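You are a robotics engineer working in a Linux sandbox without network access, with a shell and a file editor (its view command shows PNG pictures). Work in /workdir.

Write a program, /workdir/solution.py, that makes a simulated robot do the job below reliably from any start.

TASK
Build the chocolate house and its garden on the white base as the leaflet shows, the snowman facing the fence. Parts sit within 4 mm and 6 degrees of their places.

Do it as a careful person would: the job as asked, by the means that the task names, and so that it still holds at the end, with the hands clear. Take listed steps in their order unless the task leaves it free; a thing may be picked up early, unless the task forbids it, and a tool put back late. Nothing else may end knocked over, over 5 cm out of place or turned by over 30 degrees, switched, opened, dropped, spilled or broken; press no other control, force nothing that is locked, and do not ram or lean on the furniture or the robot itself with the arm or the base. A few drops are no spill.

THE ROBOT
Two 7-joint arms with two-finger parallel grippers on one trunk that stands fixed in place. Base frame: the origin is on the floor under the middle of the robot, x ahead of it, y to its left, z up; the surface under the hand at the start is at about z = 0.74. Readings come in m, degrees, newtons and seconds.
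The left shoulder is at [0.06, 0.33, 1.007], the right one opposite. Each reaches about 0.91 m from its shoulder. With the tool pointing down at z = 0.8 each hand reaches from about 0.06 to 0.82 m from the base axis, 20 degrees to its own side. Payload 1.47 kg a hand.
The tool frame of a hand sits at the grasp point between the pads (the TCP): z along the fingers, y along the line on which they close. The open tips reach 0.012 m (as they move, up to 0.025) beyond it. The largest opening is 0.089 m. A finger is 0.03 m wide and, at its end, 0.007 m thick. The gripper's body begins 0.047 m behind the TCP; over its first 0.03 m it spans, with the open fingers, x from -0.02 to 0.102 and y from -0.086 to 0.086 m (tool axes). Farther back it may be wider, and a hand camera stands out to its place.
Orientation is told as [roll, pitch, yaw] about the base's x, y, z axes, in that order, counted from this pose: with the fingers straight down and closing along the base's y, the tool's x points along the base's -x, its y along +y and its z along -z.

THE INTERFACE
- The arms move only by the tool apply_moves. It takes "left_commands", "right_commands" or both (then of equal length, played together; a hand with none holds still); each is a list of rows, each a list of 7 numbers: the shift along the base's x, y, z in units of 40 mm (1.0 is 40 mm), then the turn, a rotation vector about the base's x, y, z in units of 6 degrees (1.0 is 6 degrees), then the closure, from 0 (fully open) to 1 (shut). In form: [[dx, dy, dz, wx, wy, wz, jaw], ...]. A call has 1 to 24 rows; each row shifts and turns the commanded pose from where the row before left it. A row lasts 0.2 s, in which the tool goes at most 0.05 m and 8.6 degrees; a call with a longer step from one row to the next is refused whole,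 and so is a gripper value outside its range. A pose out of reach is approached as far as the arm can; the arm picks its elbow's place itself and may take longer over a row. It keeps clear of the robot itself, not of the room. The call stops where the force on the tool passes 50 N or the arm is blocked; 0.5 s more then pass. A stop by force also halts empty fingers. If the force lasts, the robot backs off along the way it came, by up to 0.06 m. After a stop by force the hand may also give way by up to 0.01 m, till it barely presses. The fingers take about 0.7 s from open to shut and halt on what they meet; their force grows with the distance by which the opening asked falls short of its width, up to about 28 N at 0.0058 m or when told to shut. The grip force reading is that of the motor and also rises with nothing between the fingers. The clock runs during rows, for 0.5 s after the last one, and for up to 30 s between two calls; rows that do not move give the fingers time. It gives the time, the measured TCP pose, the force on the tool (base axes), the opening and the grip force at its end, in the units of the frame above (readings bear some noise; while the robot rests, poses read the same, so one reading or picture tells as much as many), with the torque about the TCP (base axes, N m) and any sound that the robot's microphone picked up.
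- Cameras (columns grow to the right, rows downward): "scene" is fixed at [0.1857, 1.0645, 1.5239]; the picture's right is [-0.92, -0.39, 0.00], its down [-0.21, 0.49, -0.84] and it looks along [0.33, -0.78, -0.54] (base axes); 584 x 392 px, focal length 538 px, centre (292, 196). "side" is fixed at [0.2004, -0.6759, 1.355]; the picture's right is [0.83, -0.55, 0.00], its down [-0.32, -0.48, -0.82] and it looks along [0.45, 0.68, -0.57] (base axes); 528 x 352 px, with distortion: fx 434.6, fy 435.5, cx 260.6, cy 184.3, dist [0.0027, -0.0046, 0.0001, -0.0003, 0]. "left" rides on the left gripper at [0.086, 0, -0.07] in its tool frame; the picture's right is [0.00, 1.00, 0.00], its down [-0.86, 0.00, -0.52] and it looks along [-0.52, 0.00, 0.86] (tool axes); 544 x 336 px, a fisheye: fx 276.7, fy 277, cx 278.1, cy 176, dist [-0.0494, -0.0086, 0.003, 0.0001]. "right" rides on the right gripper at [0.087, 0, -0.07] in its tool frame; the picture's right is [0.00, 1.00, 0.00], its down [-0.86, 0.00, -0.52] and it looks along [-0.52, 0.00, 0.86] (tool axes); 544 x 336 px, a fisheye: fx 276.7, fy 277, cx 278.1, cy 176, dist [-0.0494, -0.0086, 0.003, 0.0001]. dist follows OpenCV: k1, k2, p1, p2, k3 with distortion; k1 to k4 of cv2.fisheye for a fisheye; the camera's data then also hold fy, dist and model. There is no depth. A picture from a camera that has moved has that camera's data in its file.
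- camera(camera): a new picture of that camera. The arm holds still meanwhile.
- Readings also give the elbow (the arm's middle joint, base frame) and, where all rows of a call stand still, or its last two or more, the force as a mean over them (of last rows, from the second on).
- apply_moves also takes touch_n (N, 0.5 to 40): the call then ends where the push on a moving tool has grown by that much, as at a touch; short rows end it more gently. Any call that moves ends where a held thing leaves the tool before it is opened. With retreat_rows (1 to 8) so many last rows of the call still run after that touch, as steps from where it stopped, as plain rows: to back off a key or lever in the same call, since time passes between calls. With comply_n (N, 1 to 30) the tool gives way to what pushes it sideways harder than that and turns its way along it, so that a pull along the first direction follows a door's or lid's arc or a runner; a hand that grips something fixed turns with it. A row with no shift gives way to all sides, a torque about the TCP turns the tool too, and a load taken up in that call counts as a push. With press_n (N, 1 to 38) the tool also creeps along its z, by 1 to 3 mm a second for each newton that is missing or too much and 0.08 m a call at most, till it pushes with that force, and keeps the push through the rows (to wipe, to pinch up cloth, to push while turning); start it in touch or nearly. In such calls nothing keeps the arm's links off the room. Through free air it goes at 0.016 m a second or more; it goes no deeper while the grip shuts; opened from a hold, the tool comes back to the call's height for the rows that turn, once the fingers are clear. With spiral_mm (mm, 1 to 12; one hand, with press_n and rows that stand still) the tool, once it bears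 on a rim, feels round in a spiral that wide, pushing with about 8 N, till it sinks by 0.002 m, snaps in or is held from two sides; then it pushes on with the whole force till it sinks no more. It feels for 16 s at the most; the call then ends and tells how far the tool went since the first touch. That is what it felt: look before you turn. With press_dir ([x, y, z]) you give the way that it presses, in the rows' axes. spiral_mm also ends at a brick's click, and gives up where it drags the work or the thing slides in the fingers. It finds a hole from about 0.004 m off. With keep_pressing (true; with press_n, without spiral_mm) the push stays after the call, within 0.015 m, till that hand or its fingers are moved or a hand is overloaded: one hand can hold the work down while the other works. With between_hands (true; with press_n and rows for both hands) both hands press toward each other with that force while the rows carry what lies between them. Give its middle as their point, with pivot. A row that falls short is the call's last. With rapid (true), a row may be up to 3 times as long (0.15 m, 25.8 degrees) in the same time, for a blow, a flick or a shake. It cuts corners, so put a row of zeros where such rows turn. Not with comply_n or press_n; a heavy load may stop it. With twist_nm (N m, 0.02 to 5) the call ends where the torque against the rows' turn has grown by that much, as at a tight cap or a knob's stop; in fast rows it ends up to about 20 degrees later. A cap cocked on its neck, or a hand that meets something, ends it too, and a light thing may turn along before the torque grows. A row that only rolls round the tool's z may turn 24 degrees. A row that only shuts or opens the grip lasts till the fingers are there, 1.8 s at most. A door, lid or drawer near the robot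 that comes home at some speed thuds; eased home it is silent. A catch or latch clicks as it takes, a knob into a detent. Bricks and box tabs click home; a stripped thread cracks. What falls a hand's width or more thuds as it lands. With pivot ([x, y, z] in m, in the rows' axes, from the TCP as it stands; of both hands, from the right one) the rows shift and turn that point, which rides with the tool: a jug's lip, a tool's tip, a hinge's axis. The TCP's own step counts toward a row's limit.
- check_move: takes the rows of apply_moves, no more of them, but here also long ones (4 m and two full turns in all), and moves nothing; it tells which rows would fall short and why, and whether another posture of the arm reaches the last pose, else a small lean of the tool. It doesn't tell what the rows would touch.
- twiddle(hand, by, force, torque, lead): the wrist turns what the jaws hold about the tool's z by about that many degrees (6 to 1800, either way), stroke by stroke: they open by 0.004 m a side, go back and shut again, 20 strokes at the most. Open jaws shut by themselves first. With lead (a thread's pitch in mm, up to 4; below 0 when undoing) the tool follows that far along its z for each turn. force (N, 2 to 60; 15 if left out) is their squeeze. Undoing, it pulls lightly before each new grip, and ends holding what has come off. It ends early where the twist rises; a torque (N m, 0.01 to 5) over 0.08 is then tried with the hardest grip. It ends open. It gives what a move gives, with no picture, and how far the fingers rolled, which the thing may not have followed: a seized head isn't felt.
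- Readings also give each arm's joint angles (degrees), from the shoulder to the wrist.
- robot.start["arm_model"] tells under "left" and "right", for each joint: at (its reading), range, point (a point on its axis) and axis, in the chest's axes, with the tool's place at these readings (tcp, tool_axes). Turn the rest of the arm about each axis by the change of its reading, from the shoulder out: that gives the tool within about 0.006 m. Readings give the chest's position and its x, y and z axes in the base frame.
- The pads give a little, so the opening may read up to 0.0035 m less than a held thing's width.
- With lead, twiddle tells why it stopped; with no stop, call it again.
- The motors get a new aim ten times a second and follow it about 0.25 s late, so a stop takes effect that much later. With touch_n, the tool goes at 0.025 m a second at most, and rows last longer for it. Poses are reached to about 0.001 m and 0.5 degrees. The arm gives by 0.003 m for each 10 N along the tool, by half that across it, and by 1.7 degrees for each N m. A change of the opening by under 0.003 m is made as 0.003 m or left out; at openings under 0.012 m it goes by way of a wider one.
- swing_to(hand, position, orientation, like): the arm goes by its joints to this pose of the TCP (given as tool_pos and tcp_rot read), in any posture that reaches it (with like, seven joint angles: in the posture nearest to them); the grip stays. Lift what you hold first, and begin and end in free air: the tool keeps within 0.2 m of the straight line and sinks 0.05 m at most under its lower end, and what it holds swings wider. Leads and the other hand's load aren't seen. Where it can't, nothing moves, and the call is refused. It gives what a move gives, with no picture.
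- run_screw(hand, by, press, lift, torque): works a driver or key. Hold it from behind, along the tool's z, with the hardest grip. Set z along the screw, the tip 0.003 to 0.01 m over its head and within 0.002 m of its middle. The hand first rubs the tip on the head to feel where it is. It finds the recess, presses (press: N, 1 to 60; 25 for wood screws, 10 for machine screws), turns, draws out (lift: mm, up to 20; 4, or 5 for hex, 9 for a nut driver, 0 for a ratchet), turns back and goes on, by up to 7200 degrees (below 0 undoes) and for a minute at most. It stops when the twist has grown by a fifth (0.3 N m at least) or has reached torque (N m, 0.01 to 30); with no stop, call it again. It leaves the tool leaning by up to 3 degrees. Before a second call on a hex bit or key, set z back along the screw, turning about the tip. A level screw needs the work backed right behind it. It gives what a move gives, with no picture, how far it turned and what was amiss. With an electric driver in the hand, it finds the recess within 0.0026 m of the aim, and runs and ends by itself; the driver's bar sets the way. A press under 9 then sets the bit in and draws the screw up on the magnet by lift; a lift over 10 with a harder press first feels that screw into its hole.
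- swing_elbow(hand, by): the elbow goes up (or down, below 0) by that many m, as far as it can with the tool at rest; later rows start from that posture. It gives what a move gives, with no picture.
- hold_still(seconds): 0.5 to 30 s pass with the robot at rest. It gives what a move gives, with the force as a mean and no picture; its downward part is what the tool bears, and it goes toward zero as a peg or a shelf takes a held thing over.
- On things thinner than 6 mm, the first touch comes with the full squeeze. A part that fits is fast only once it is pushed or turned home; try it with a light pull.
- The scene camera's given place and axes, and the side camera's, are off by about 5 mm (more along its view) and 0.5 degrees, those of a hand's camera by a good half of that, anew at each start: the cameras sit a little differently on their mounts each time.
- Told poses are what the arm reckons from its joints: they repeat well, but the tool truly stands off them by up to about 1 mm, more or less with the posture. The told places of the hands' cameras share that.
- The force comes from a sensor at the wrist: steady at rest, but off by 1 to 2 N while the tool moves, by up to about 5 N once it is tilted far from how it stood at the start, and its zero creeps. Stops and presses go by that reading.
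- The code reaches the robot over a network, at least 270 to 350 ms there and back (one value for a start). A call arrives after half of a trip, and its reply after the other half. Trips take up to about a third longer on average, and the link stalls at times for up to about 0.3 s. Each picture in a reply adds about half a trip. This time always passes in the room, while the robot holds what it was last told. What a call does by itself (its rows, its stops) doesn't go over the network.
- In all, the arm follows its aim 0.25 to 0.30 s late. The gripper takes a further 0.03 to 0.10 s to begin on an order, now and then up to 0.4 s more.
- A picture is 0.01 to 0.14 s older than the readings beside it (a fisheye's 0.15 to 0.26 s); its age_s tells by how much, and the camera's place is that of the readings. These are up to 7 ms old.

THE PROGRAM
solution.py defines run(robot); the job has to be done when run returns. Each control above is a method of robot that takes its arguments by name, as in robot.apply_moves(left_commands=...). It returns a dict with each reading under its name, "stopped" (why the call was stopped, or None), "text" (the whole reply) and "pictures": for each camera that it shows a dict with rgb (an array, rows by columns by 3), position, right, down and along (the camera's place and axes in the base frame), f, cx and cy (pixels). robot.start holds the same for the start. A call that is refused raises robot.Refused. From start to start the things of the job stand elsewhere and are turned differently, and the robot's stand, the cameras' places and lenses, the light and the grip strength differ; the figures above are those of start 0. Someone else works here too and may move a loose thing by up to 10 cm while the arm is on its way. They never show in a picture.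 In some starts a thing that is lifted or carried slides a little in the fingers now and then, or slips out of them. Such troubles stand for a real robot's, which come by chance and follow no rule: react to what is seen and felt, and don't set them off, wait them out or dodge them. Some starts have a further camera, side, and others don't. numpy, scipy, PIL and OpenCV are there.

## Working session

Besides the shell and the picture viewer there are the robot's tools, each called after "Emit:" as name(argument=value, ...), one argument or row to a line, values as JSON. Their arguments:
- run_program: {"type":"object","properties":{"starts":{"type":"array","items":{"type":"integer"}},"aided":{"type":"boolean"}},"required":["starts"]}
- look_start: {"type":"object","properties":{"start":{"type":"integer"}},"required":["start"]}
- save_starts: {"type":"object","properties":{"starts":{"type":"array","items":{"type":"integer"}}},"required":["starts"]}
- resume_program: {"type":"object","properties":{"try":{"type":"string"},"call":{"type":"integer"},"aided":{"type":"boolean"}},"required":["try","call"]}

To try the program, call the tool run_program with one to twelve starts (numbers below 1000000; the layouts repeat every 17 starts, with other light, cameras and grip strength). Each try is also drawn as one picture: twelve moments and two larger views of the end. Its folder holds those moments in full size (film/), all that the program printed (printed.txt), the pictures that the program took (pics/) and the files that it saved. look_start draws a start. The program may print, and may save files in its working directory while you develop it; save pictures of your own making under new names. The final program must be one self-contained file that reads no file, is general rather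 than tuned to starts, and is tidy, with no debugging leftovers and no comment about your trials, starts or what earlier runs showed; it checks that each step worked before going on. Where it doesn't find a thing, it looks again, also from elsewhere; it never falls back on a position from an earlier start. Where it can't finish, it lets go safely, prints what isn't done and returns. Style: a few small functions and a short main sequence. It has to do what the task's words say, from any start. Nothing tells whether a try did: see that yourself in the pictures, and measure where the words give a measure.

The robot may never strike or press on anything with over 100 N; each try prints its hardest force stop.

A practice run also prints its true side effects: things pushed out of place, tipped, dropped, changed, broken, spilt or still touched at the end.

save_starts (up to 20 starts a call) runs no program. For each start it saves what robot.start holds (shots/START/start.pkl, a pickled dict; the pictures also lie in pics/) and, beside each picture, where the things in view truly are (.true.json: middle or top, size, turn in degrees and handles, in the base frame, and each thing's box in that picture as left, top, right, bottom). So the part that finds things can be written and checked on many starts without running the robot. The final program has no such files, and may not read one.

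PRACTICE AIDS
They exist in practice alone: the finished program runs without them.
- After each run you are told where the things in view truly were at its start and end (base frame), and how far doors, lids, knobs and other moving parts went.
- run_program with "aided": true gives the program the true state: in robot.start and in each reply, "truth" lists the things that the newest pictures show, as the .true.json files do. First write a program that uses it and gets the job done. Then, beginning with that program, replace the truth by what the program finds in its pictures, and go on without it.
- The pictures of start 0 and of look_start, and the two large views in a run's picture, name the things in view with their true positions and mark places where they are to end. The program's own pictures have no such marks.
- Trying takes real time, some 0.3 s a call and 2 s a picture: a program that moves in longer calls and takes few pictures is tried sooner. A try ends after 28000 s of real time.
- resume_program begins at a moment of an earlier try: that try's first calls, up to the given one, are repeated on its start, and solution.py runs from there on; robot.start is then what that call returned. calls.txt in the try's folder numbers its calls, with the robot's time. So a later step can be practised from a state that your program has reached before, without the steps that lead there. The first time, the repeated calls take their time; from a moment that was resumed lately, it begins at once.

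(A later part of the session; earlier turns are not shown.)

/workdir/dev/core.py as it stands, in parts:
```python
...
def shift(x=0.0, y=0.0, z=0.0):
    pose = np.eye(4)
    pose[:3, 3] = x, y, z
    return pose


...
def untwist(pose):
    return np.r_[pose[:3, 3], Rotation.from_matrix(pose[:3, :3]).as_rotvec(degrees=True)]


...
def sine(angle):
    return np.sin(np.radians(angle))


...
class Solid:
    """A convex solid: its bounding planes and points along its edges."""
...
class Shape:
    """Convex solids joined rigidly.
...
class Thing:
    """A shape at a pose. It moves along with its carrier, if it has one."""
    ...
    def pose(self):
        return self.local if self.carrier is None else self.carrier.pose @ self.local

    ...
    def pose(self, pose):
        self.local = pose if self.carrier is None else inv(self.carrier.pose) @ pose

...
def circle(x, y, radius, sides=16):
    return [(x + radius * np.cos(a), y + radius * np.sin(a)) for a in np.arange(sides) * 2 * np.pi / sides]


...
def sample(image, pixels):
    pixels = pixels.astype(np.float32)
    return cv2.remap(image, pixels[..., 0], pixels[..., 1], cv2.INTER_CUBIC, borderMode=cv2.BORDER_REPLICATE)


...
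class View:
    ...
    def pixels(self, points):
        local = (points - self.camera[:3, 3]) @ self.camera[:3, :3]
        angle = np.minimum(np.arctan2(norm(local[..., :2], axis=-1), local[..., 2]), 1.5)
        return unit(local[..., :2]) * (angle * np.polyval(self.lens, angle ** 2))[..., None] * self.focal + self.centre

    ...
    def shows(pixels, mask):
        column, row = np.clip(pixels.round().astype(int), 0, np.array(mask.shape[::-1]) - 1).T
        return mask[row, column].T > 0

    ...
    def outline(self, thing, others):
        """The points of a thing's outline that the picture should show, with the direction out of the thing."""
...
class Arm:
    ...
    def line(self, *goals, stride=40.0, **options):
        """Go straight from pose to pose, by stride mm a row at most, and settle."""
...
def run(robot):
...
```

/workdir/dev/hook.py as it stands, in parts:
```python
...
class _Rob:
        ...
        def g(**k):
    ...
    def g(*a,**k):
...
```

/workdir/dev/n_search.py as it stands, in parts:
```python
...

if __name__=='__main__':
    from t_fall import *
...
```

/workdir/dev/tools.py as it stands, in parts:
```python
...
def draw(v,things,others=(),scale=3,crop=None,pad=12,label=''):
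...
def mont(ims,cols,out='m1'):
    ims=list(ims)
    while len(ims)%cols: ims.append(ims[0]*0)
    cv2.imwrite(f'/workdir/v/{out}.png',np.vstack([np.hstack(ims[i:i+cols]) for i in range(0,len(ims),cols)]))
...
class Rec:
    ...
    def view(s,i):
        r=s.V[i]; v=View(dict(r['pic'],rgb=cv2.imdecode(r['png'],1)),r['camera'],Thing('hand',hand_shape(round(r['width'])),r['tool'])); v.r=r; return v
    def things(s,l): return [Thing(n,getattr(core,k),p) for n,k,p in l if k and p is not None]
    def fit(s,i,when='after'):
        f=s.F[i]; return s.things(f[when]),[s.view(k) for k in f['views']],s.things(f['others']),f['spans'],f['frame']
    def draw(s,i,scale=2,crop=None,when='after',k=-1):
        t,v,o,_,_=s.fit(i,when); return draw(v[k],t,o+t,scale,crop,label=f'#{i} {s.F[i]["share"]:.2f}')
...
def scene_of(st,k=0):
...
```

Emit:
run_program(
  starts=[25,26,27,28,29,30,31,32,33,34,35,36],
)

```text
start 25: the program ran to its end; ended at 1227 s after 557 calls; force stops 0; side effects: none; picture: runs/022_start25/film.png
truly, at the start (base frame, m): snow base middle [0.498, 0.077, 0.748], turned 6.0 degrees; gable wall middle [0.575, 0.283, 0.796], turned -100.0 degrees; gable wall middle [0.534, 0.29, 0.796], turned -100.0 degrees; side wall middle [0.492, 0.297, 0.776], turned -100.0 degrees; side wall middle [0.451, 0.304, 0.776], turned -100.0 degrees; door slab middle [0.41, 0.311, 0.774], turned -100.0 degrees; fir tree middle [0.705, -0.156, 0.79], turned -92.0 degrees; fir tree middle [0.703, -0.25, 0.79], turned -92.0 degrees; fence panel middle [0.661, -0.155, 0.766], turned -92.0 degrees; fence panel middle [0.659, -0.249, 0.766], turned -92.0 degrees; roof slab middle [0.717, -0.017, 0.755], turned -180.0 degrees; candy stick middle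 [0.61, -0.128, 0.776], turned -92.0 degrees; roof slab middle [0.717, 0.136, 0.755], turned 177.0 degrees; candy stick middle [0.609, -0.174, 0.776], turned -92.0 degrees; wafer roll middle [0.55, -0.199, 0.762], turned -2.0 degrees; snowman body middle [0.561, -0.353, 0.759], turned 1.0 degrees
truly, at the end (base frame, m): snow base middle [0.498, 0.077, 0.748], turned 6.0 degrees; gable wall middle [0.501, 0.052, 0.796], turned -174.0 degrees; gable wall middle [0.491, 0.145, 0.796], turned -174.0 degrees; side wall middle [0.45, 0.093, 0.776], turned -84.0 degrees; side wall middle [0.543, 0.104, 0.776], turned -84.0 degrees; door slab middle [0.503, 0.042, 0.774], turned -174.0 degrees; fir tree middle [0.393, 0.111, 0.79], turned 6.0 degrees; fir tree middle [0.594, 0.133, 0.79], turned -174.0 degrees; fence panel middle [0.586, 0.012, 0.766], turned 6.0 degrees; fence panel middle [0.427, -0.006, 0.766], turned -174.0 degrees; roof slab middle [0.46, 0.095, 0.835], turned -174.0 degrees; candy stick middle [0.481, 0.001, 0.776], turned 51.0 degrees; roof slab middle [0.532, 0.102, 0.835], turned 6.0 degrees; candy stick middle [0.533, 0.007, 0.776], turned 82.0 degrees; wafer roll middle [0.496, 0.098, 0.854], turned -174.0 degrees; snowman body middle [0.598, 0.062, 0.766], turned -9.0 degrees
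ableL1 ableL1 wallL1 wallL1 doorL1 roofL1 roofR1 aferR1 treeR1 treeR1 bodyR1 headR1 tickR1 tickR1 enceR1 enceR1 o
calls 557 pics 137 sim 1227 real 2032 cpu 92

start 26: the program ran to its end; ended at 1616 s after 719 calls; force stops 0; side effects: none; picture: runs/022_start26/film.png
truly, at the start (base frame, m): snow base middle [0.445, -0.016, 0.748], turned -161.0 degrees; gable wall middle [0.643, 0.276, 0.796], turned -88.0 degrees; gable wall middle [0.601, 0.275, 0.796], turned -88.0 degrees; side wall middle [0.559, 0.274, 0.776], turned -88.0 degrees; side wall middle [0.517, 0.272, 0.776], turned -88.0 degrees; door slab middle [0.475, 0.271, 0.774], turned -88.0 degrees; fir tree middle [0.649, -0.218, 0.79], turned -90.0 degrees; fir tree middle [0.649, -0.312, 0.79], turned -90.0 degrees; fence panel middle [0.605, -0.218, 0.766], turned -90.0 degrees; fence panel middle [0.605, -0.312, 0.766], turned -90.0 degrees; roof slab middle [0.683, -0.055, 0.755], turned -158.0 degrees; candy stick middle [0.553, -0.193, 0.776], turned -90.0 degrees; roof slab middle [0.694, 0.098, 0.755], turned 171.0 degrees; candy stick middle [0.553, -0.239, 0.776], turned -90.0 degrees; wafer roll middle [0.495, -0.265, 0.762], turned 0.0 degrees; snowman body middle [0.538, -0.439, 0.759], turned -147.0 degrees
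truly, at the end (base frame, m): snow base middle [0.445, -0.016, 0.748], turned -161.0 degrees; gable wall middle [0.467, -0.081, 0.796], turned -161.0 degrees; gable wall middle [0.437, 0.007, 0.796], turned -162.0 degrees; side wall middle [0.408, -0.051, 0.776], turned -71.0 degrees; side wall middle [0.496, -0.022, 0.776], turned 109.0 degrees; door slab middle [0.434, 0.017, 0.774], turned -161.0 degrees; fir tree middle [0.364, -0.09, 0.79], turned 19.0 degrees; fir tree middle [0.555, -0.026, 0.79], turned 18.0 degrees; fence panel middle [0.346, 0.029, 0.766], turned -161.0 degrees; fence panel middle [0.498, 0.08, 0.766], turned 19.0 degrees; roof slab middle [0.486, -0.024, 0.835], turned 19.0 degrees; candy stick middle [0.446, 0.063, 0.776], turned -117.0 degrees; roof slab middle [0.418, -0.048, 0.835], turned -161.0 degrees; candy stick middle [0.397, 0.046, 0.776], turned 49.0 degrees; wafer roll middle [0.452, -0.036, 0.854], turned -164.0 degrees; snowman body middle [0.346, -0.023, 0.766], turned 64.0 degrees
ableL1 ableL1 wallL1 wallL1 doorR1 roofL1 roofR1 aferR1 treeR3 treeR1 bodyR1 <928 approach: snowman's head lost> o o <1057 check_hold: snowman's head lost> o ^headR1 headL1 o tickR1 tickR4 enceR1 enceR1 o
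calls 719 pics 175 sim 1616 real 2559 cpu 143

start 27: the program ran to its end; ended at 1393 s after 648 calls; force stops 0; side effects: none; picture: runs/022_start27/film.png
truly, at the start (base frame, m): snow base middle [0.416, 0.094, 0.748], turned -155.0 degrees; gable wall middle [0.539, 0.326, 0.796], turned -96.0 degrees; gable wall middle [0.498, 0.33, 0.796], turned -96.0 degrees; side wall middle [0.456, 0.334, 0.776], turned -96.0 degrees; side wall middle [0.414, 0.338, 0.776], turned -96.0 degrees; door slab middle [0.372, 0.342, 0.774], turned -96.0 degrees; fir tree middle [0.649, -0.118, 0.79], turned -90.0 degrees; fir tree middle [0.649, -0.212, 0.79], turned -90.0 degrees; fence panel middle [0.605, -0.118, 0.766], turned -90.0 degrees; fence panel middle [0.605, -0.212, 0.766], turned -90.0 degrees; roof slab middle [0.669, 0.03, 0.755], turned -180.0 degrees; candy stick middle [0.553, -0.093, 0.776], turned -90.0 degrees; roof slab middle [0.66, 0.294, 0.755], turned 36.0 degrees; candy stick middle [0.553, -0.139, 0.776], turned -90.0 degrees; wafer roll middle [0.495, -0.165, 0.762], turned 0.0 degrees; snowman body middle [0.372, -0.219, 0.759], turned -86.0 degrees
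truly, at the end (base frame, m): snow base middle [0.416, 0.094, 0.748], turned -155.0 degrees; gable wall middle [0.445, 0.032, 0.796], turned 25.0 degrees; gable wall middle [0.406, 0.116, 0.796], turned -155.0 degrees; side wall middle [0.384, 0.054, 0.776], turned -65.0 degrees; side wall middle [0.468, 0.094, 0.776], turned 115.0 degrees; door slab middle [0.402, 0.125, 0.774], turned 25.0 degrees; fir tree middle [0.344, 0.011, 0.79], turned -155.0 degrees; fir tree middle [0.527, 0.097, 0.79], turned 25.0 degrees; fence panel middle [0.312, 0.127, 0.766], turned -155.0 degrees; fence panel middle [0.457, 0.195, 0.766], turned 25.0 degrees; roof slab middle [0.459, 0.088, 0.835], turned 25.0 degrees; candy stick middle [0.361, 0.15, 0.776], turned -53.0 degrees; roof slab middle [0.393, 0.059, 0.835], turned -155.0 degrees; candy stick middle [0.408, 0.171, 0.776], turned -110.0 degrees; wafer roll middle [0.426, 0.073, 0.854], turned 25.0 degrees; snowman body middle [0.318, 0.076, 0.766], turned 105.0 degrees
o o ableL1 ableL1 wallL1 wallL1 doorL1 <588 line: roof lost> o roofL1 o roofL1 aferL1 treeR1 treeR1 bodyL1 headR1 tickR1 tickR1 enceR1 enceR3 o
calls 648 pics 158 sim 1392 real 2295 cpu 119

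start 28: the program ran to its end; ended at 1409 s after 666 calls; force stops 0; side effects: none; picture: runs/022_start28/film.png
truly, at the start (base frame, m): snow base middle [0.608, 0.012, 0.748], turned -85.0 degrees; gable wall middle [0.646, 0.248, 0.796], turned -98.0 degrees; gable wall middle [0.605, 0.254, 0.796], turned -98.0 degrees; side wall middle [0.563, 0.259, 0.776], turned -98.0 degrees; side wall middle [0.521, 0.265, 0.776], turned -98.0 degrees; door slab middle [0.48, 0.271, 0.774], turned -98.0 degrees; fir tree middle [0.648, -0.22, 0.79], turned -76.0 degrees; fir tree middle [0.67, -0.311, 0.79], turned -76.0 degrees; fence panel middle [0.605, -0.231, 0.766], turned -76.0 degrees; fence panel middle [0.628, -0.322, 0.766], turned -76.0 degrees; roof slab middle [0.77, -0.075, 0.755], turned -180.0 degrees; candy stick middle [0.548, -0.219, 0.776], turned -76.0 degrees; roof slab middle [0.769, 0.087, 0.755], turned -179.0 degrees; candy stick middle [0.56, -0.264, 0.776], turned -76.0 degrees; wafer roll middle [0.509, -0.303, 0.762], turned 14.0 degrees; snowman body middle [0.744, -0.332, 0.759], turned 173.0 degrees
truly, at the end (base frame, m): snow base middle [0.607, 0.013, 0.748], turned -84.0 degrees; gable wall middle [0.583, 0.011, 0.796], turned -84.0 degrees; gable wall middle [0.675, 0.019, 0.796], turned 96.0 degrees; side wall middle [0.633, -0.032, 0.776], turned 6.0 degrees; side wall middle [0.625, 0.061, 0.776], turned -174.0 degrees; door slab middle [0.572, 0.009, 0.774], turned -85.0 degrees; fir tree middle [0.642, 0.117, 0.79], turned 95.0 degrees; fir tree middle [0.662, -0.084, 0.79], turned -85.0 degrees; fence panel middle [0.541, -0.074, 0.766], turned -85.0 degrees; fence panel middle [0.526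, 0.085, 0.766], turned 95.0 degrees; roof slab middle [0.631, -0.021, 0.835], turned -85.0 degrees; candy stick middle [0.531, 0.032, 0.776], turned 125.0 degrees; roof slab middle [0.624, 0.051, 0.835], turned 95.0 degrees; candy stick middle [0.536, -0.02, 0.776], turned -25.0 degrees; wafer roll middle [0.629, 0.015, 0.854], turned 98.0 degrees; snowman body middle [0.592, -0.087, 0.766], turned -76.0 degrees
o ableL1 ableL1 wallL1 wallL3 <523 place: door lost> o doorL1 o roofL1 roofR1 aferR1 treeR1 treeR1 bodyR1 headR1 tickR1 <1179 line: candy stick lost> o o enceR1 enceR1 o
calls 665 pics 159 sim 1409 real 2299 cpu 113

start 29: the program ran to its end; ended at 1487 s after 657 calls; force stops 0; side effects: none; picture: runs/022_start29/film.png
truly, at the start (base frame, m): snow base middle [0.441, 0.039, 0.748], turned -13.0 degrees; gable wall middle [0.714, 0.252, 0.796], turned -109.0 degrees; gable wall middle [0.674, 0.265, 0.796], turned -109.0 degrees; side wall middle [0.635, 0.278, 0.776], turned -109.0 degrees; side wall middle [0.595, 0.292, 0.776], turned -109.0 degrees; door slab middle [0.555, 0.305, 0.774], turned -109.0 degrees; fir tree middle [0.524, -0.176, 0.79], turned -82.0 degrees; fir tree middle [0.538, -0.269, 0.79], turned -82.0 degrees; fence panel middle [0.481, -0.182, 0.766], turned -82.0 degrees; fence panel middle [0.494, -0.275, 0.766], turned -82.0 degrees; roof slab middle [0.684, -0.155, 0.755], turned 168.0 degrees; candy stick middle [0.426, -0.165, 0.776], turned -82.0 degrees; roof slab middle [0.661, 0.088, 0.755], turned -179.0 degrees; candy stick middle [0.432, -0.21, 0.776], turned -82.0 degrees; wafer roll middle [0.378, -0.244, 0.762], turned 8.0 degrees; snowman body middle [0.599, -0.345, 0.759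], turned 74.0 degrees
truly, at the end (base frame, m): snow base middle [0.441, 0.039, 0.748], turned -13.0 degrees; gable wall middle [0.456, 0.106, 0.796], turned -12.0 degrees; gable wall middle [0.436, 0.015, 0.796], turned 167.0 degrees; side wall middle [0.492, 0.051, 0.776], turned 77.0 degrees; side wall middle [0.401, 0.07, 0.776], turned 77.0 degrees; door slab middle [0.434, 0.006, 0.774], turned 168.0 degrees; fir tree middle [0.353, 0.105, 0.79], turned 168.0 degrees; fir tree middle [0.55, 0.061, 0.79], turned -12.0 degrees; fence panel middle [0.504, -0.051, 0.766], turned -13.0 degrees; fence panel middle [0.347, -0.015, 0.766], turned -12.0 degrees; roof slab middle [0.411, 0.068, 0.835], turned 167.0 degrees; candy stick middle [0.4, -0.028, 0.776], turned -117.0 degrees; roof slab middle [0.482, 0.052, 0.835], turned -13.0 degrees; candy stick middle [0.45, -0.039, 0.776], turned 122.0 degrees; wafer roll middle [0.446, 0.06, 0.854], turned 167.0 degrees; snowman body middle [0.53, -0.006, 0.766], turned -112.0 degrees
o ableL1 ableL1 wallL1 wallL1 doorL3 roofR1 <685 approach: roof lost> o o roofL1 o aferL1 treeR1 treeR1 bodyR1 headR1 tickL1 tickL1 enceL1 enceR1 o
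calls 657 pics 163 sim 1486 real 2380 cpu 118

start 30: the program ran to its end; ended at 2875 s after 1192 calls; force stops 0; side effects: none; picture: runs/022_start30/film.png
truly, at the start (base frame, m): snow base middle [0.592, 0.094, 0.748], turned -90.0 degrees; gable wall middle [0.634, 0.355, 0.796], turned -79.0 degrees; gable wall middle [0.592, 0.347, 0.796], turned -79.0 degrees; side wall middle [0.551, 0.339, 0.776], turned -79.0 degrees; side wall middle [0.51, 0.33, 0.776], turned -79.0 degrees; door slab middle [0.469, 0.322, 0.774], turned -79.0 degrees; fir tree middle [0.706, -0.126, 0.79], turned -88.0 degrees; fir tree middle [0.709, -0.22, 0.79], turned -88.0 degrees; fence panel middle [0.662, -0.127, 0.766], turned -88.0 degrees; fence panel middle [0.665, -0.221, 0.766], turned -88.0 degrees; roof slab middle [0.768, 0.013, 0.755], turned -174.0 degrees; candy stick middle [0.609, -0.103, 0.776], turned -88.0 degrees; roof slab middle [0.767, 0.27, 0.755], turned 169.0 degrees; candy stick middle [0.611, -0.149, 0.776], turned -88.0 degrees; wafer roll middle [0.553, -0.177, 0.762], turned 2.0 degrees; snowman body middle [0.432, -0.001, 0.759], turned 173.0 degrees
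truly, at the end (base frame, m): snow base middle [0.59, 0.095, 0.748], turned -90.0 degrees; gable wall middle [0.658, 0.094, 0.796], turned -90.0 degrees; gable wall middle [0.565, 0.095, 0.796], turned 90.0 degrees; side wall middle [0.612, 0.049, 0.776], turned 180.0 degrees; door slab middle [0.555, 0.095, 0.774], turned 90.0 degrees; fir tree middle [0.635, 0.196, 0.79], turned 90.0 degrees; fir tree middle [0.634, -0.006, 0.79], turned -90.0 degrees; fence panel middle [0.662, -0.127, 0.766], turned -88.0 degrees; fence panel middle [0.665, -0.221, 0.766], turned -88.0 degrees; roof slab middle [0.612, 0.059, 0.835], turned -90.0 degrees; candy stick middle [0.609, -0.103, 0.776], turned -88.0 degrees; roof slab middle [0.612, 0.131, 0.835], turned 90.0 degrees; candy stick middle [0.611, -0.149, 0.776], turned -88.0 degrees; wafer roll middle [0.611, 0.095, 0.854], turned 90.0 degrees; snowman body middle [0.565, -0.002, 0.766], turned 41.0 degrees; snowman head middle [0.891, -0.179, 0.76], turned -20.0 degrees
Stopped: out of time.
Not in place: snowman's head, candy stick, candy stick, fence, fence
o ableL1 ableL1 wallL4 wallL3 doorL1 roofR1 roofL1 aferL1 *treeR1 treeL1 treeR1 bodyL1 <1330 approach: snowman's head lost> o <1707 approach: snowman's head lost> o <2041 approach: snowman's head lost> o <2454 approach: snowman's head lost> o <2855 build: of time>
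calls 1192 pics 404 sim 2875 real 4302 cpu 520

start 31: the program ran to its end; ended at 1918 s after 885 calls; force stops 0; side effects: none; picture: runs/022_start31/film.png
truly, at the start (base frame, m): snow base middle [0.579, 0.043, 0.748], turned -90.0 degrees; gable wall middle [0.63, 0.278, 0.796], turned -94.0 degrees; gable wall middle [0.588, 0.281, 0.796], turned -94.0 degrees; side wall middle [0.546, 0.285, 0.776], turned -94.0 degrees; side wall middle [0.505, 0.288, 0.776], turned -94.0 degrees; door slab middle [0.463, 0.291, 0.774], turned -94.0 degrees; fir tree middle [0.657, -0.203, 0.79], turned -94.0 degrees; fir tree middle [0.651, -0.297, 0.79], turned -94.0 degrees; fence panel middle [0.613, -0.2, 0.766], turned -94.0 degrees; fence panel middle [0.607, -0.294, 0.766], turned -94.0 degrees; roof slab middle [0.754, -0.095, 0.755], turned -166.0 degrees; candy stick middle [0.562, -0.172, 0.776], turned -94.0 degrees; roof slab middle [0.764, 0.192, 0.755], turned 1.0 degrees; candy stick middle [0.559, -0.218, 0.776], turned -94.0 degrees; wafer roll middle [0.5, -0.24, 0.762], turned -4.0 degrees; snowman body middle [0.407, 0.078, 0.759], turned 36.0 degrees
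truly, at the end (base frame, m): snow base middle [0.579, 0.043, 0.748], turned -90.0 degrees; gable wall middle [0.647, 0.044, 0.796], turned 90.0 degrees; gable wall middle [0.554, 0.043, 0.796], turned -90.0 degrees; side wall middle [0.601, -0.004, 0.776], turned 0.0 degrees; side wall middle [0.6, 0.09, 0.776], turned 0.0 degrees; door slab middle [0.544, 0.043, 0.774], turned 90.0 degrees; fir tree middle [0.624, 0.144, 0.79], turned -90.0 degrees; fir tree middle [0.624, -0.058, 0.79], turned -90.0 degrees; fence panel middle [0.505, -0.037, 0.766], turned -90.0 degrees; fence panel middle [0.505, 0.123, 0.766], turned 90.0 degrees; roof slab middle [0.598, 0.007, 0.835], turned -90.0 degrees; candy stick middle [0.505, 0.017, 0.776], turned -30.0 degrees; roof slab middle [0.598, 0.08, 0.835], turned 90.0 degrees; candy stick middle [0.505, 0.069, 0.776], turned -45.0 degrees; wafer roll middle [0.596, 0.044, 0.854], turned 93.0 degrees; snowman body middle [0.554, -0.054, 0.766], turned 30.0 degrees
ableL1 ableL1 wallL1 wallL1 doorL1 <518 place: roof lost> o roofL1 o roofR1 aferR1 treeR1 treeR1 <1019 set_in: snowman's body would not go in> ^bodyR1 <1049 place: snowman's body lost> o <1207 line: snowman's body lost> o <1279 pick: snowman's body wasn't caught> <1335 check_hold: snowman's body lost> o o ^bodyL1 bodyL1 o headR1 tickR1 tickR1 enceR1 enceR1 o
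calls 885 pics 216 sim 1918 real 2972 cpu 197

start 32: the program ran to its end; ended at 1381 s after 632 calls; force stops 0; side effects: none; picture: runs/022_start32/film.png
truly, at the start (base frame, m): snow base middle [0.421, 0.147, 0.748], turned -169.0 degrees; gable wall middle [0.611, 0.377, 0.796], turned -96.0 degrees; gable wall middle [0.569, 0.381, 0.796], turned -96.0 degrees; side wall middle [0.528, 0.386, 0.776], turned -96.0 degrees; side wall middle [0.486, 0.39, 0.776], turned -96.0 degrees; door slab middle [0.444, 0.394, 0.774], turned -96.0 degrees; fir tree middle [0.699, -0.106, 0.79], turned -74.0 degrees; fir tree middle [0.724, -0.197, 0.79], turned -74.0 degrees; fence panel middle [0.656, -0.118, 0.766], turned -74.0 degrees; fence panel middle [0.682, -0.209, 0.766], turned -74.0 degrees; roof slab middle [0.7, 0.04, 0.755], turned -171.0 degrees; candy stick middle [0.6, -0.108, 0.776], turned -74.0 degrees; roof slab middle [0.652, 0.204, 0.755], turned -146.0 degrees; candy stick middle [0.612, -0.153, 0.776], turned -74.0 degrees; wafer roll middle [0.563, -0.194, 0.762], turned 16.0 degrees; snowman body middle [0.347, -0.188, 0.759], turned -71.0 degrees
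truly, at the end (base frame, m): snow base middle [0.42, 0.146, 0.748], turned -170.0 degrees; gable wall middle [0.416, 0.17, 0.796], turned -170.0 degrees; gable wall middle [0.432, 0.079, 0.796], turned -170.0 degrees; side wall middle [0.378, 0.116, 0.776], turned -80.0 degrees; side wall middle [0.47, 0.133, 0.776], turned -79.0 degrees; door slab middle [0.413, 0.18, 0.774], turned 10.0 degrees; fir tree middle [0.329, 0.084, 0.79], turned 10.0 degrees; fir tree middle [0.527, 0.12, 0.79], turned -169.0 degrees; fence panel middle [0.328, 0.205, 0.766], turned -170.0 degrees; fence panel middle [0.485, 0.234, 0.766], turned 11.0 degrees; roof slab middle [0.459, 0.133, 0.835], turned 10.0 degrees; candy stick middle [0.432, 0.223, 0.776], turned -109.0 degrees; roof slab middle [0.388, 0.12, 0.835], turned -170.0 degrees; candy stick middle [0.381, 0.215, 0.776], turned -95.0 degrees; wafer roll middle [0.424, 0.126, 0.854], turned -170.0 degrees; snowman body middle [0.32, 0.154, 0.766], turned -84.0 degrees
o o ableL1 ableL3 wallL1 wallL1 doorL1 roofL1 roofL1 aferR1 treeR1 treeR4 bodyR1 headR1 tickL1 tickR1 enceR1 enceR1 o
calls 632 pics 160 sim 1381 real 2299 cpu 111

start 33: the program ran to its end; ended at 1239 s after 572 calls; force stops 0; side effects: none; picture: runs/022_start33/film.png
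truly, at the start (base frame, m): snow base middle [0.446, 0.053, 0.748], turned -177.0 degrees; gable wall middle [0.592, 0.3, 0.796], turned -98.0 degrees; gable wall middle [0.55, 0.305, 0.796], turned -98.0 degrees; side wall middle [0.508, 0.311, 0.776], turned -98.0 degrees; side wall middle [0.467, 0.317, 0.776], turned -98.0 degrees; door slab middle [0.425, 0.323, 0.774], turned -98.0 degrees; fir tree middle [0.678, -0.207, 0.79], turned -94.0 degrees; fir tree middle [0.672, -0.3, 0.79], turned -94.0 degrees; fence panel middle [0.634, -0.204, 0.766], turned -94.0 degrees; fence panel middle [0.628, -0.298, 0.766], turned -94.0 degrees; roof slab middle [0.673, -0.015, 0.755], turned -156.0 degrees; candy stick middle [0.584, -0.175, 0.776], turned -94.0 degrees; roof slab middle [0.689, 0.196, 0.755], turned -166.0 degrees; candy stick middle [0.581, -0.221, 0.776], turned -94.0 degrees; wafer roll middle [0.521, -0.244, 0.762], turned -4.0 degrees; snowman body middle [0.34, -0.112, 0.759], turned 43.0 degrees
truly, at the end (base frame, m): snow base middle [0.447, 0.053, 0.748], turned -177.0 degrees; gable wall middle [0.451, -0.015, 0.796], turned -177.0 degrees; gable wall middle [0.445, 0.078, 0.796], turned -177.0 degrees; side wall middle [0.402, 0.028, 0.776], turned 94.0 degrees; side wall middle [0.494, 0.034, 0.776], turned 93.0 degrees; door slab middle [0.444, 0.088, 0.774], turned 3.0 degrees; fir tree middle [0.348, 0.003, 0.79], turned 3.0 degrees; fir tree middle [0.551, 0.015, 0.79], turned 3.0 degrees; fence panel middle [0.363, 0.122, 0.766], turned -177.0 degrees; fence panel middle [0.522, 0.132, 0.766], turned 3.0 degrees; roof slab middle [0.484, 0.034, 0.835], turned 3.0 degrees; candy stick middle [0.468, 0.129, 0.776], turned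 -131.0 degrees; roof slab middle [0.412, 0.029, 0.835], turned -177.0 degrees; candy stick middle [0.416, 0.125, 0.776], turned -102.0 degrees; wafer roll middle [0.448, 0.031, 0.854], turned 3.0 degrees; snowman body middle [0.348, 0.072, 0.766], turned 146.0 degrees
ableL1 ableL1 wallL1 wallL1 doorL1 roofL1 roofL1 aferR1 treeR4 treeR1 bodyL1 headL1 tickR1 tickR1 enceR1 enceR1 o
calls 572 pics 142 sim 1239 real 2088 cpu 94

start 34: the program ran to its end; ended at 1247 s after 574 calls; force stops 0; side effects: none; picture: runs/022_start34/film.png
truly, at the start (base frame, m): snow base middle [0.586, 0.113, 0.748], turned -95.0 degrees; gable wall middle [0.588, 0.344, 0.796], turned -91.0 degrees; gable wall middle [0.546, 0.345, 0.796], turned -91.0 degrees; side wall middle [0.504, 0.345, 0.776], turned -91.0 degrees; side wall middle [0.462, 0.345, 0.776], turned -91.0 degrees; door slab middle [0.42, 0.346, 0.774], turned -91.0 degrees; fir tree middle [0.686, -0.1, 0.79], turned -90.0 degrees; fir tree middle [0.687, -0.194, 0.79], turned -90.0 degrees; fence panel middle [0.642, -0.1, 0.766], turned -90.0 degrees; fence panel middle [0.643, -0.194, 0.766], turned -90.0 degrees; roof slab middle [0.767, -0.052, 0.755], turned 180.0 degrees; candy stick middle [0.59, -0.075, 0.776], turned -90.0 degrees; roof slab middle [0.763, 0.105, 0.755], turned -161.0 degrees; candy stick middle [0.59, -0.121, 0.776], turned -90.0 degrees; wafer roll middle [0.532, -0.147, 0.762], turned 0.0 degrees; snowman body middle [0.758, -0.3, 0.759], turned 118.0 degrees
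truly, at the end (base frame, m): snow base middle [0.586, 0.113, 0.748], turned -95.0 degrees; gable wall middle [0.562, 0.115, 0.796], turned -95.0 degrees; gable wall middle [0.654, 0.107, 0.796], turned -95.0 degrees; side wall middle [0.612, 0.157, 0.776], turned -5.0 degrees; door slab middle [0.551, 0.117, 0.774], turned 85.0 degrees; fir tree middle [0.64, 0.209, 0.79], turned -96.0 degrees; fir tree middle [0.621, 0.008, 0.79], turned -95.0 degrees; fence panel middle [0.52, 0.2, 0.766], turned -95.0 degrees; fence panel middle [0.505, 0.041, 0.766], turned -95.0 degrees; roof slab middle [0.603, 0.075, 0.835], turned -95.0 degrees; candy stick middle [0.515, 0.146, 0.776], turned -51.0 degrees; roof slab middle [0.612, 0.147, 0.835], turned 85.0 degrees; candy stick middle [0.51, 0.095, 0.776], turned -21.0 degrees; wafer roll middle [0.608, 0.111, 0.854], turned 85.0 degrees; snowman body middle [0.552, 0.02, 0.766], turned 162.0 degrees; snowman head middle [0.551, 0.019, 0.797], turned -94.0 degrees
ableL1 ableL1 wallL1 wallL1 doorL1 roofR1 roofL1 aferL1 treeL1 treeR1 bodyR1 headR1 tickR1 tickR1 enceR3 enceR1 o
calls 574 pics 141 sim 1247 real 2081 cpu 98

start 35: the program ran to its end; ended at 1515 s after 671 calls; force stops 0; side effects: none; picture: runs/022_start35/film.png
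truly, at the start (base frame, m): snow base middle [0.431, 0.086, 0.748], turned -7.0 degrees; gable wall middle [0.632, 0.312, 0.796], turned -116.0 degrees; gable wall middle [0.595, 0.331, 0.796], turned -116.0 degrees; side wall middle [0.557, 0.349, 0.776], turned -116.0 degrees; side wall middle [0.519, 0.368, 0.776], turned -116.0 degrees; door slab middle [0.481, 0.386, 0.774], turned -116.0 degrees; fir tree middle [0.645, -0.156, 0.79], turned -91.0 degrees; fir tree middle [0.643, -0.25, 0.79], turned -91.0 degrees; fence panel middle [0.601, -0.155, 0.766], turned -91.0 degrees; fence panel middle [0.599, -0.249, 0.766], turned -91.0 degrees; roof slab middle [0.717, -0.011, 0.755], turned 179.0 degrees; candy stick middle [0.549, -0.13, 0.776], turned -91.0 degrees; roof slab middle [0.655, 0.134, 0.755], turned 165.0 degrees; candy stick middle [0.548, -0.176, 0.776], turned -91.0 degrees; wafer roll middle [0.49, -0.201, 0.762], turned -1.0 degrees; snowman body middle [0.401, -0.113, 0.759], turned 115.0 degrees
truly, at the end (base frame, m): snow base middle [0.431, 0.086, 0.748], turned -7.0 degrees; gable wall middle [0.428, 0.061, 0.796], turned -7.0 degrees; gable wall middle [0.44, 0.154, 0.796], turned 173.0 degrees; side wall middle [0.387, 0.113, 0.776], turned 83.0 degrees; side wall middle [0.48, 0.102, 0.776], turned 83.0 degrees; door slab middle [0.427, 0.051, 0.774], turned 173.0 degrees; fir tree middle [0.336, 0.143, 0.79], turned 173.0 degrees; fir tree middle [0.537, 0.118, 0.79], turned -7.0 degrees; fence panel middle [0.501, 0.003, 0.766], turned -7.0 degrees; fence panel middle [0.342, 0.022, 0.766], turned 173.0 degrees; roof slab middle [0.47, 0.106, 0.835], turned -7.0 degrees; candy stick middle [0.396, 0.016, 0.776], turned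 68.0 degrees; roof slab middle [0.398, 0.112, 0.835], turned 173.0 degrees; candy stick middle [0.447, 0.01, 0.776], turned 67.0 degrees; wafer roll middle [0.434, 0.109, 0.854], turned 173.0 degrees; snowman body middle [0.524, 0.05, 0.766], turned 67.0 degrees
ableL1 ableL1 wallL3 wallL1 doorL1 <550 approach: roof lost> o o ^roofL1 roofL1 o roofL1 aferR1 treeR1 treeR3 bodyL1 headR1 tickL1 tickR1 enceR1 enceR1 o
calls 671 pics 164 sim 1515 real 2452 cpu 127

start 36: the program ran to its end; ended at 1286 s after 576 calls; force stops 0; side effects: none; picture: runs/022_start36/film.png
truly, at the start (base frame, m): snow base middle [0.561, 0.106, 0.748], turned -90.0 degrees; gable wall middle [0.565, 0.372, 0.796], turned -100.0 degrees; gable wall middle [0.524, 0.379, 0.796], turned -100.0 degrees; side wall middle [0.482, 0.387, 0.776], turned -100.0 degrees; side wall middle [0.441, 0.394, 0.776], turned -100.0 degrees; door slab middle [0.4, 0.401, 0.774], turned -100.0 degrees; fir tree middle [0.567, -0.099, 0.79], turned -91.0 degrees; fir tree middle [0.564, -0.193, 0.79], turned -91.0 degrees; fence panel middle [0.523, -0.098, 0.766], turned -91.0 degrees; fence panel middle [0.52, -0.192, 0.766], turned -91.0 degrees; roof slab middle [0.716, 0.026, 0.755], turned 179.0 degrees; candy stick middle [0.471, -0.072, 0.776], turned -91.0 degrees; roof slab middle [0.361, 0.14, 0.755], turned -3.0 degrees; candy stick middle [0.47, -0.118, 0.776], turned -91.0 degrees; wafer roll middle [0.411, -0.142, 0.762], turned -1.0 degrees; snowman body middle [0.686, -0.138, 0.759], turned -59.0 degrees
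truly, at the end (base frame, m): snow base middle [0.542, 0.156, 0.748], turned -90.0 degrees; gable wall middle [0.611, 0.156, 0.796], turned 90.0 degrees; gable wall middle [0.518, 0.156, 0.796], turned 90.0 degrees; side wall middle [0.565, 0.203, 0.776], turned -180.0 degrees; side wall middle [0.564, 0.11, 0.776], turned 180.0 degrees; door slab middle [0.508, 0.156, 0.774], turned 90.0 degrees; fir tree middle [0.587, 0.257, 0.79], turned -90.0 degrees; fir tree middle [0.588, 0.055, 0.79], turned -89.0 degrees; fence panel middle [0.468, 0.076, 0.766], turned -89.0 degrees; fence panel middle [0.468, 0.236, 0.766], turned -90.0 degrees; roof slab middle [0.564, 0.12, 0.835], turned -90.0 degrees; candy stick middle [0.468, 0.183, 0.776], turned -45.0 degrees; roof slab middle [0.565, 0.192, 0.835], turned 90.0 degrees; candy stick middle [0.468, 0.131, 0.776], turned -135.0 degrees; wafer roll middle [0.565, 0.156, 0.854], turned 90.0 degrees; snowman body middle [0.517, 0.059, 0.766], turned 174.0 degrees
<34 calibrate: base lost> ableL1 ableL1 wallL1 wallL1 doorL1 roofL1 roofR1 aferL1 treeL1 treeR1 bodyR1 headR1 tickR1 tickR1 enceR1 enceL1 o
calls 576 pics 144 sim 1285 real 2082 cpu 99
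```

```bash
cd /workdir; grep -E "found snowman's head|approach.*None|TROUBLE|look round" runs/022_start30/log.txt | sed 's/  */ /g' | cut -c1-130 | head -24; cat > dev/t_h.py <<'E'
from tools import *
r=Rec('022_start30'); fis=[i for i,f in enumerate(r.F) if 'find' in f and 'head' in f['state']['things'][f['find']][0]]
f=r.F[fis[1]]; sc=scene_of(f['state']); th=sc.things[f['find']]; print(f['views'],th.pose[:3,3],sc.back)
P=np.array([[891.,-179,760]]); ims=[]
for i in [6,7,16,17,18,19]+f['views']:
    v=r.view(i); im=draw(v,[th],sc.things,1,None,label=str(i)); p=v.pixels(P)[0]; cv2.circle(im,(int(543-p[0]),int(335-p[1])),18,(0,0,255),1); ims.append(im)
mont(ims[3:],3)
E
dev/py dev/t_h.py
```

```text
157 look round [ 590.56 -521.06 760.12]
464 found snowman's head [ 591.98 -524.4 739.62 0. 0. 83.97] upright 33.8s truth None
489 approach True truth None
545 approach True truth None
607 approach True truth None
703 approach True truth None
786 approach True truth None
852 approach True truth None
916 approach True truth None
976 approach True truth None
1035 approach True truth None
1099 approach True truth None
1162 approach True truth None
1230 approach True truth None
1285 approach False truth None
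1296 approach False truth None
1307 approach False truth None
1319 approach False truth None
1331 TROUBLE in approach the snowman's head is not where it was
1331 look round [ 592.16 -522.59 760.16]
1668 found snowman's head [ 592.7 -524.24 739.66 -0. -0. -156.05] upright 63.8s truth None
1686 approach False truth None
1697 approach False truth None
1707 TROUBLE in approach the snowman's head is not where it was
[170, 171, 172] [ 592.16 -522.59  739.66] 811.6602849707814
```

View /workdir/v/m1.png

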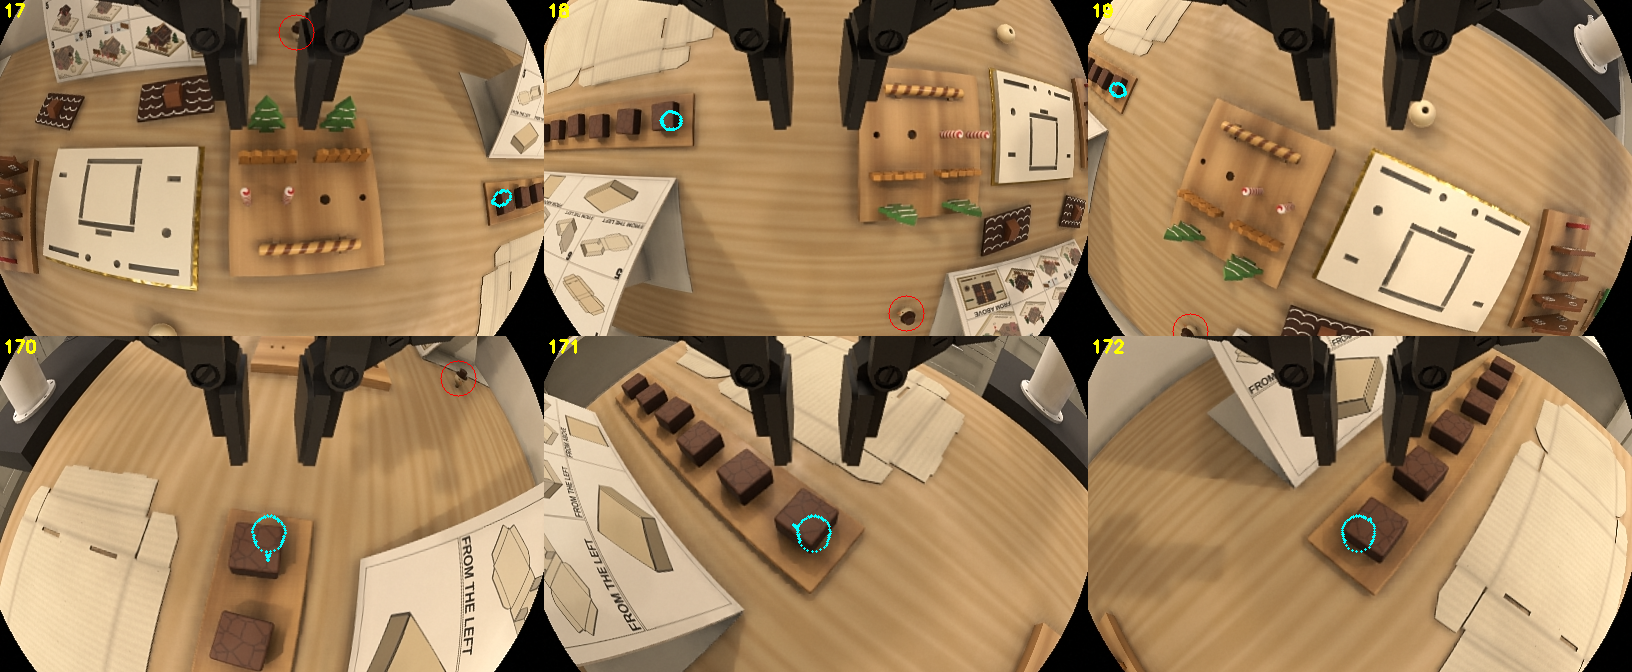

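```bash
cd /workdir; cat > dev/t_top.py <<'E'
from tools import *
def top(run,res=3.0):
    r=Rec(run); g=np.moveaxis(np.mgrid[1060:220:-res,640:-640:-res],0,-1); P=np.dstack([g,np.full(g.shape[:2],740.)])
    n=min(i for i,v in enumerate(r.V) if v['t']>170)
    acc=np.zeros(g.shape[:2]+(3,)); best=np.zeros(g.shape[:2])
    for i in range(n):
        v=r.view(i); px=v.pixels(P); ok=v.shows(px.reshape(-1,2),v.clear).reshape(best.shape)
        d=P-v.camera[:3,3]; w=ok*(-d[...,2])/norm(d,axis=2)**3*(-d[...,2]>240)
        c=sample(v.rgb,px); acc[w>best]=c[w>best]; best=np.maximum(w,best)
    im=np.ascontiguousarray(np.uint8(acc.clip(0,255))[:,:,::-1])
    for x in (800,900): cv2.line(im,(0,int((1060-x)/res)),(12,int((1060-x)/res)),(0,0,255)); cv2.line(im,(200,int((1060-x)/res)),(226,int((1060-x)/res)),(0,0,255))
    cv2.putText(im,run[4:],(3,270),0,.5,(0,255,255),1)
    return im
if __name__=='__main__': mont([top('022_start%d'%s) for s in range(25,37)],4)
E
dev/py dev/t_top.py; for s in runs/022_* runs/019_*; do grep -m1 "found snowman's head" $s/log.txt | awk '{printf "(%s %s %s) ",$5,$6,$7}'; done
```

```text
([ 463.44 -250.18) ([ 784.1 -256.06) ([ 716.06 -107.78) ([ 788.84 -221.17) ([ 561.81 -421.37) ([ 591.98 -524.4) ([ 753.12 -257.88) ([423.04 -31.78 740.22) ([ 413.48 -208.8) ([ 511.02 -328.08) ([ 460.59 -362.5) ([418.68 8.65 740.89) ([ 509.85 -329.26) ([ 461.1 -363.28) ([417.97 9.27 739.87) ([ 718.68 -142.66) ([ 757.71 -336.36) ([ 591.42 -303.13) ([ 732.74 -271.07) ([ 644.75 -372.64) 
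```

View /workdir/v/m1.png

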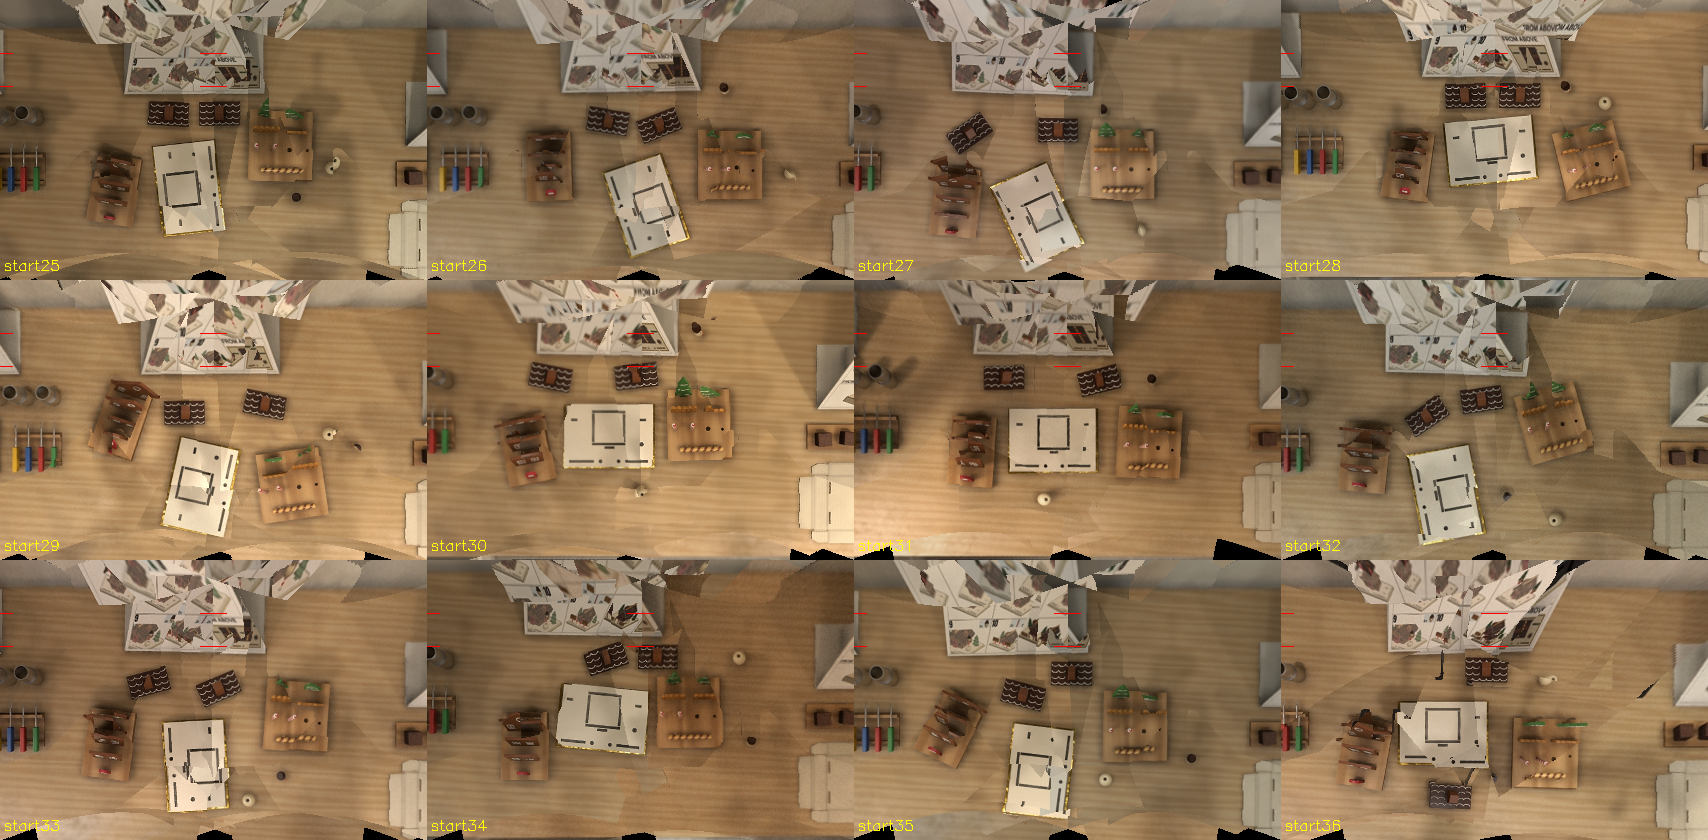

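```bash
cd /workdir; cat > dev/t_l.py <<'E'
from tools import *
r=Rec('022_start30')
def leaf(w,h,a,back):
    return Shape([Solid([(x,y,z) for x,z in ((0,0),(h*sine(a),h*sine(90-a)),(back,0)) for y in (-w/2,w/2)],'white',8)])
t=Thing('l',leaf(420,297,18,180),shift(835,95,740))
V=[r.view(i) for i in range(20)]
n=[len(v.outline(t,[])[0]) for v in V]; print(n)
idx=np.argsort(n)[::-1][:6]
print(fit(t,[V[i] for i in idx],[],(10,10,0,0,0,3)),untwist(t.pose))
mont([draw(V[i],[t],[],1,None,label=str(i)) for i in idx],3)
E
dev/py dev/t_l.py
```

```text
[49, 44, 46, 51, 0, 47, 43, 33, 39, 81, 42, 58, 0, 50, 29, 13, 56, 82, 73, 4]
0.554726368159204 [837.57  99.45 740.     0.     0.    -1.26]
```

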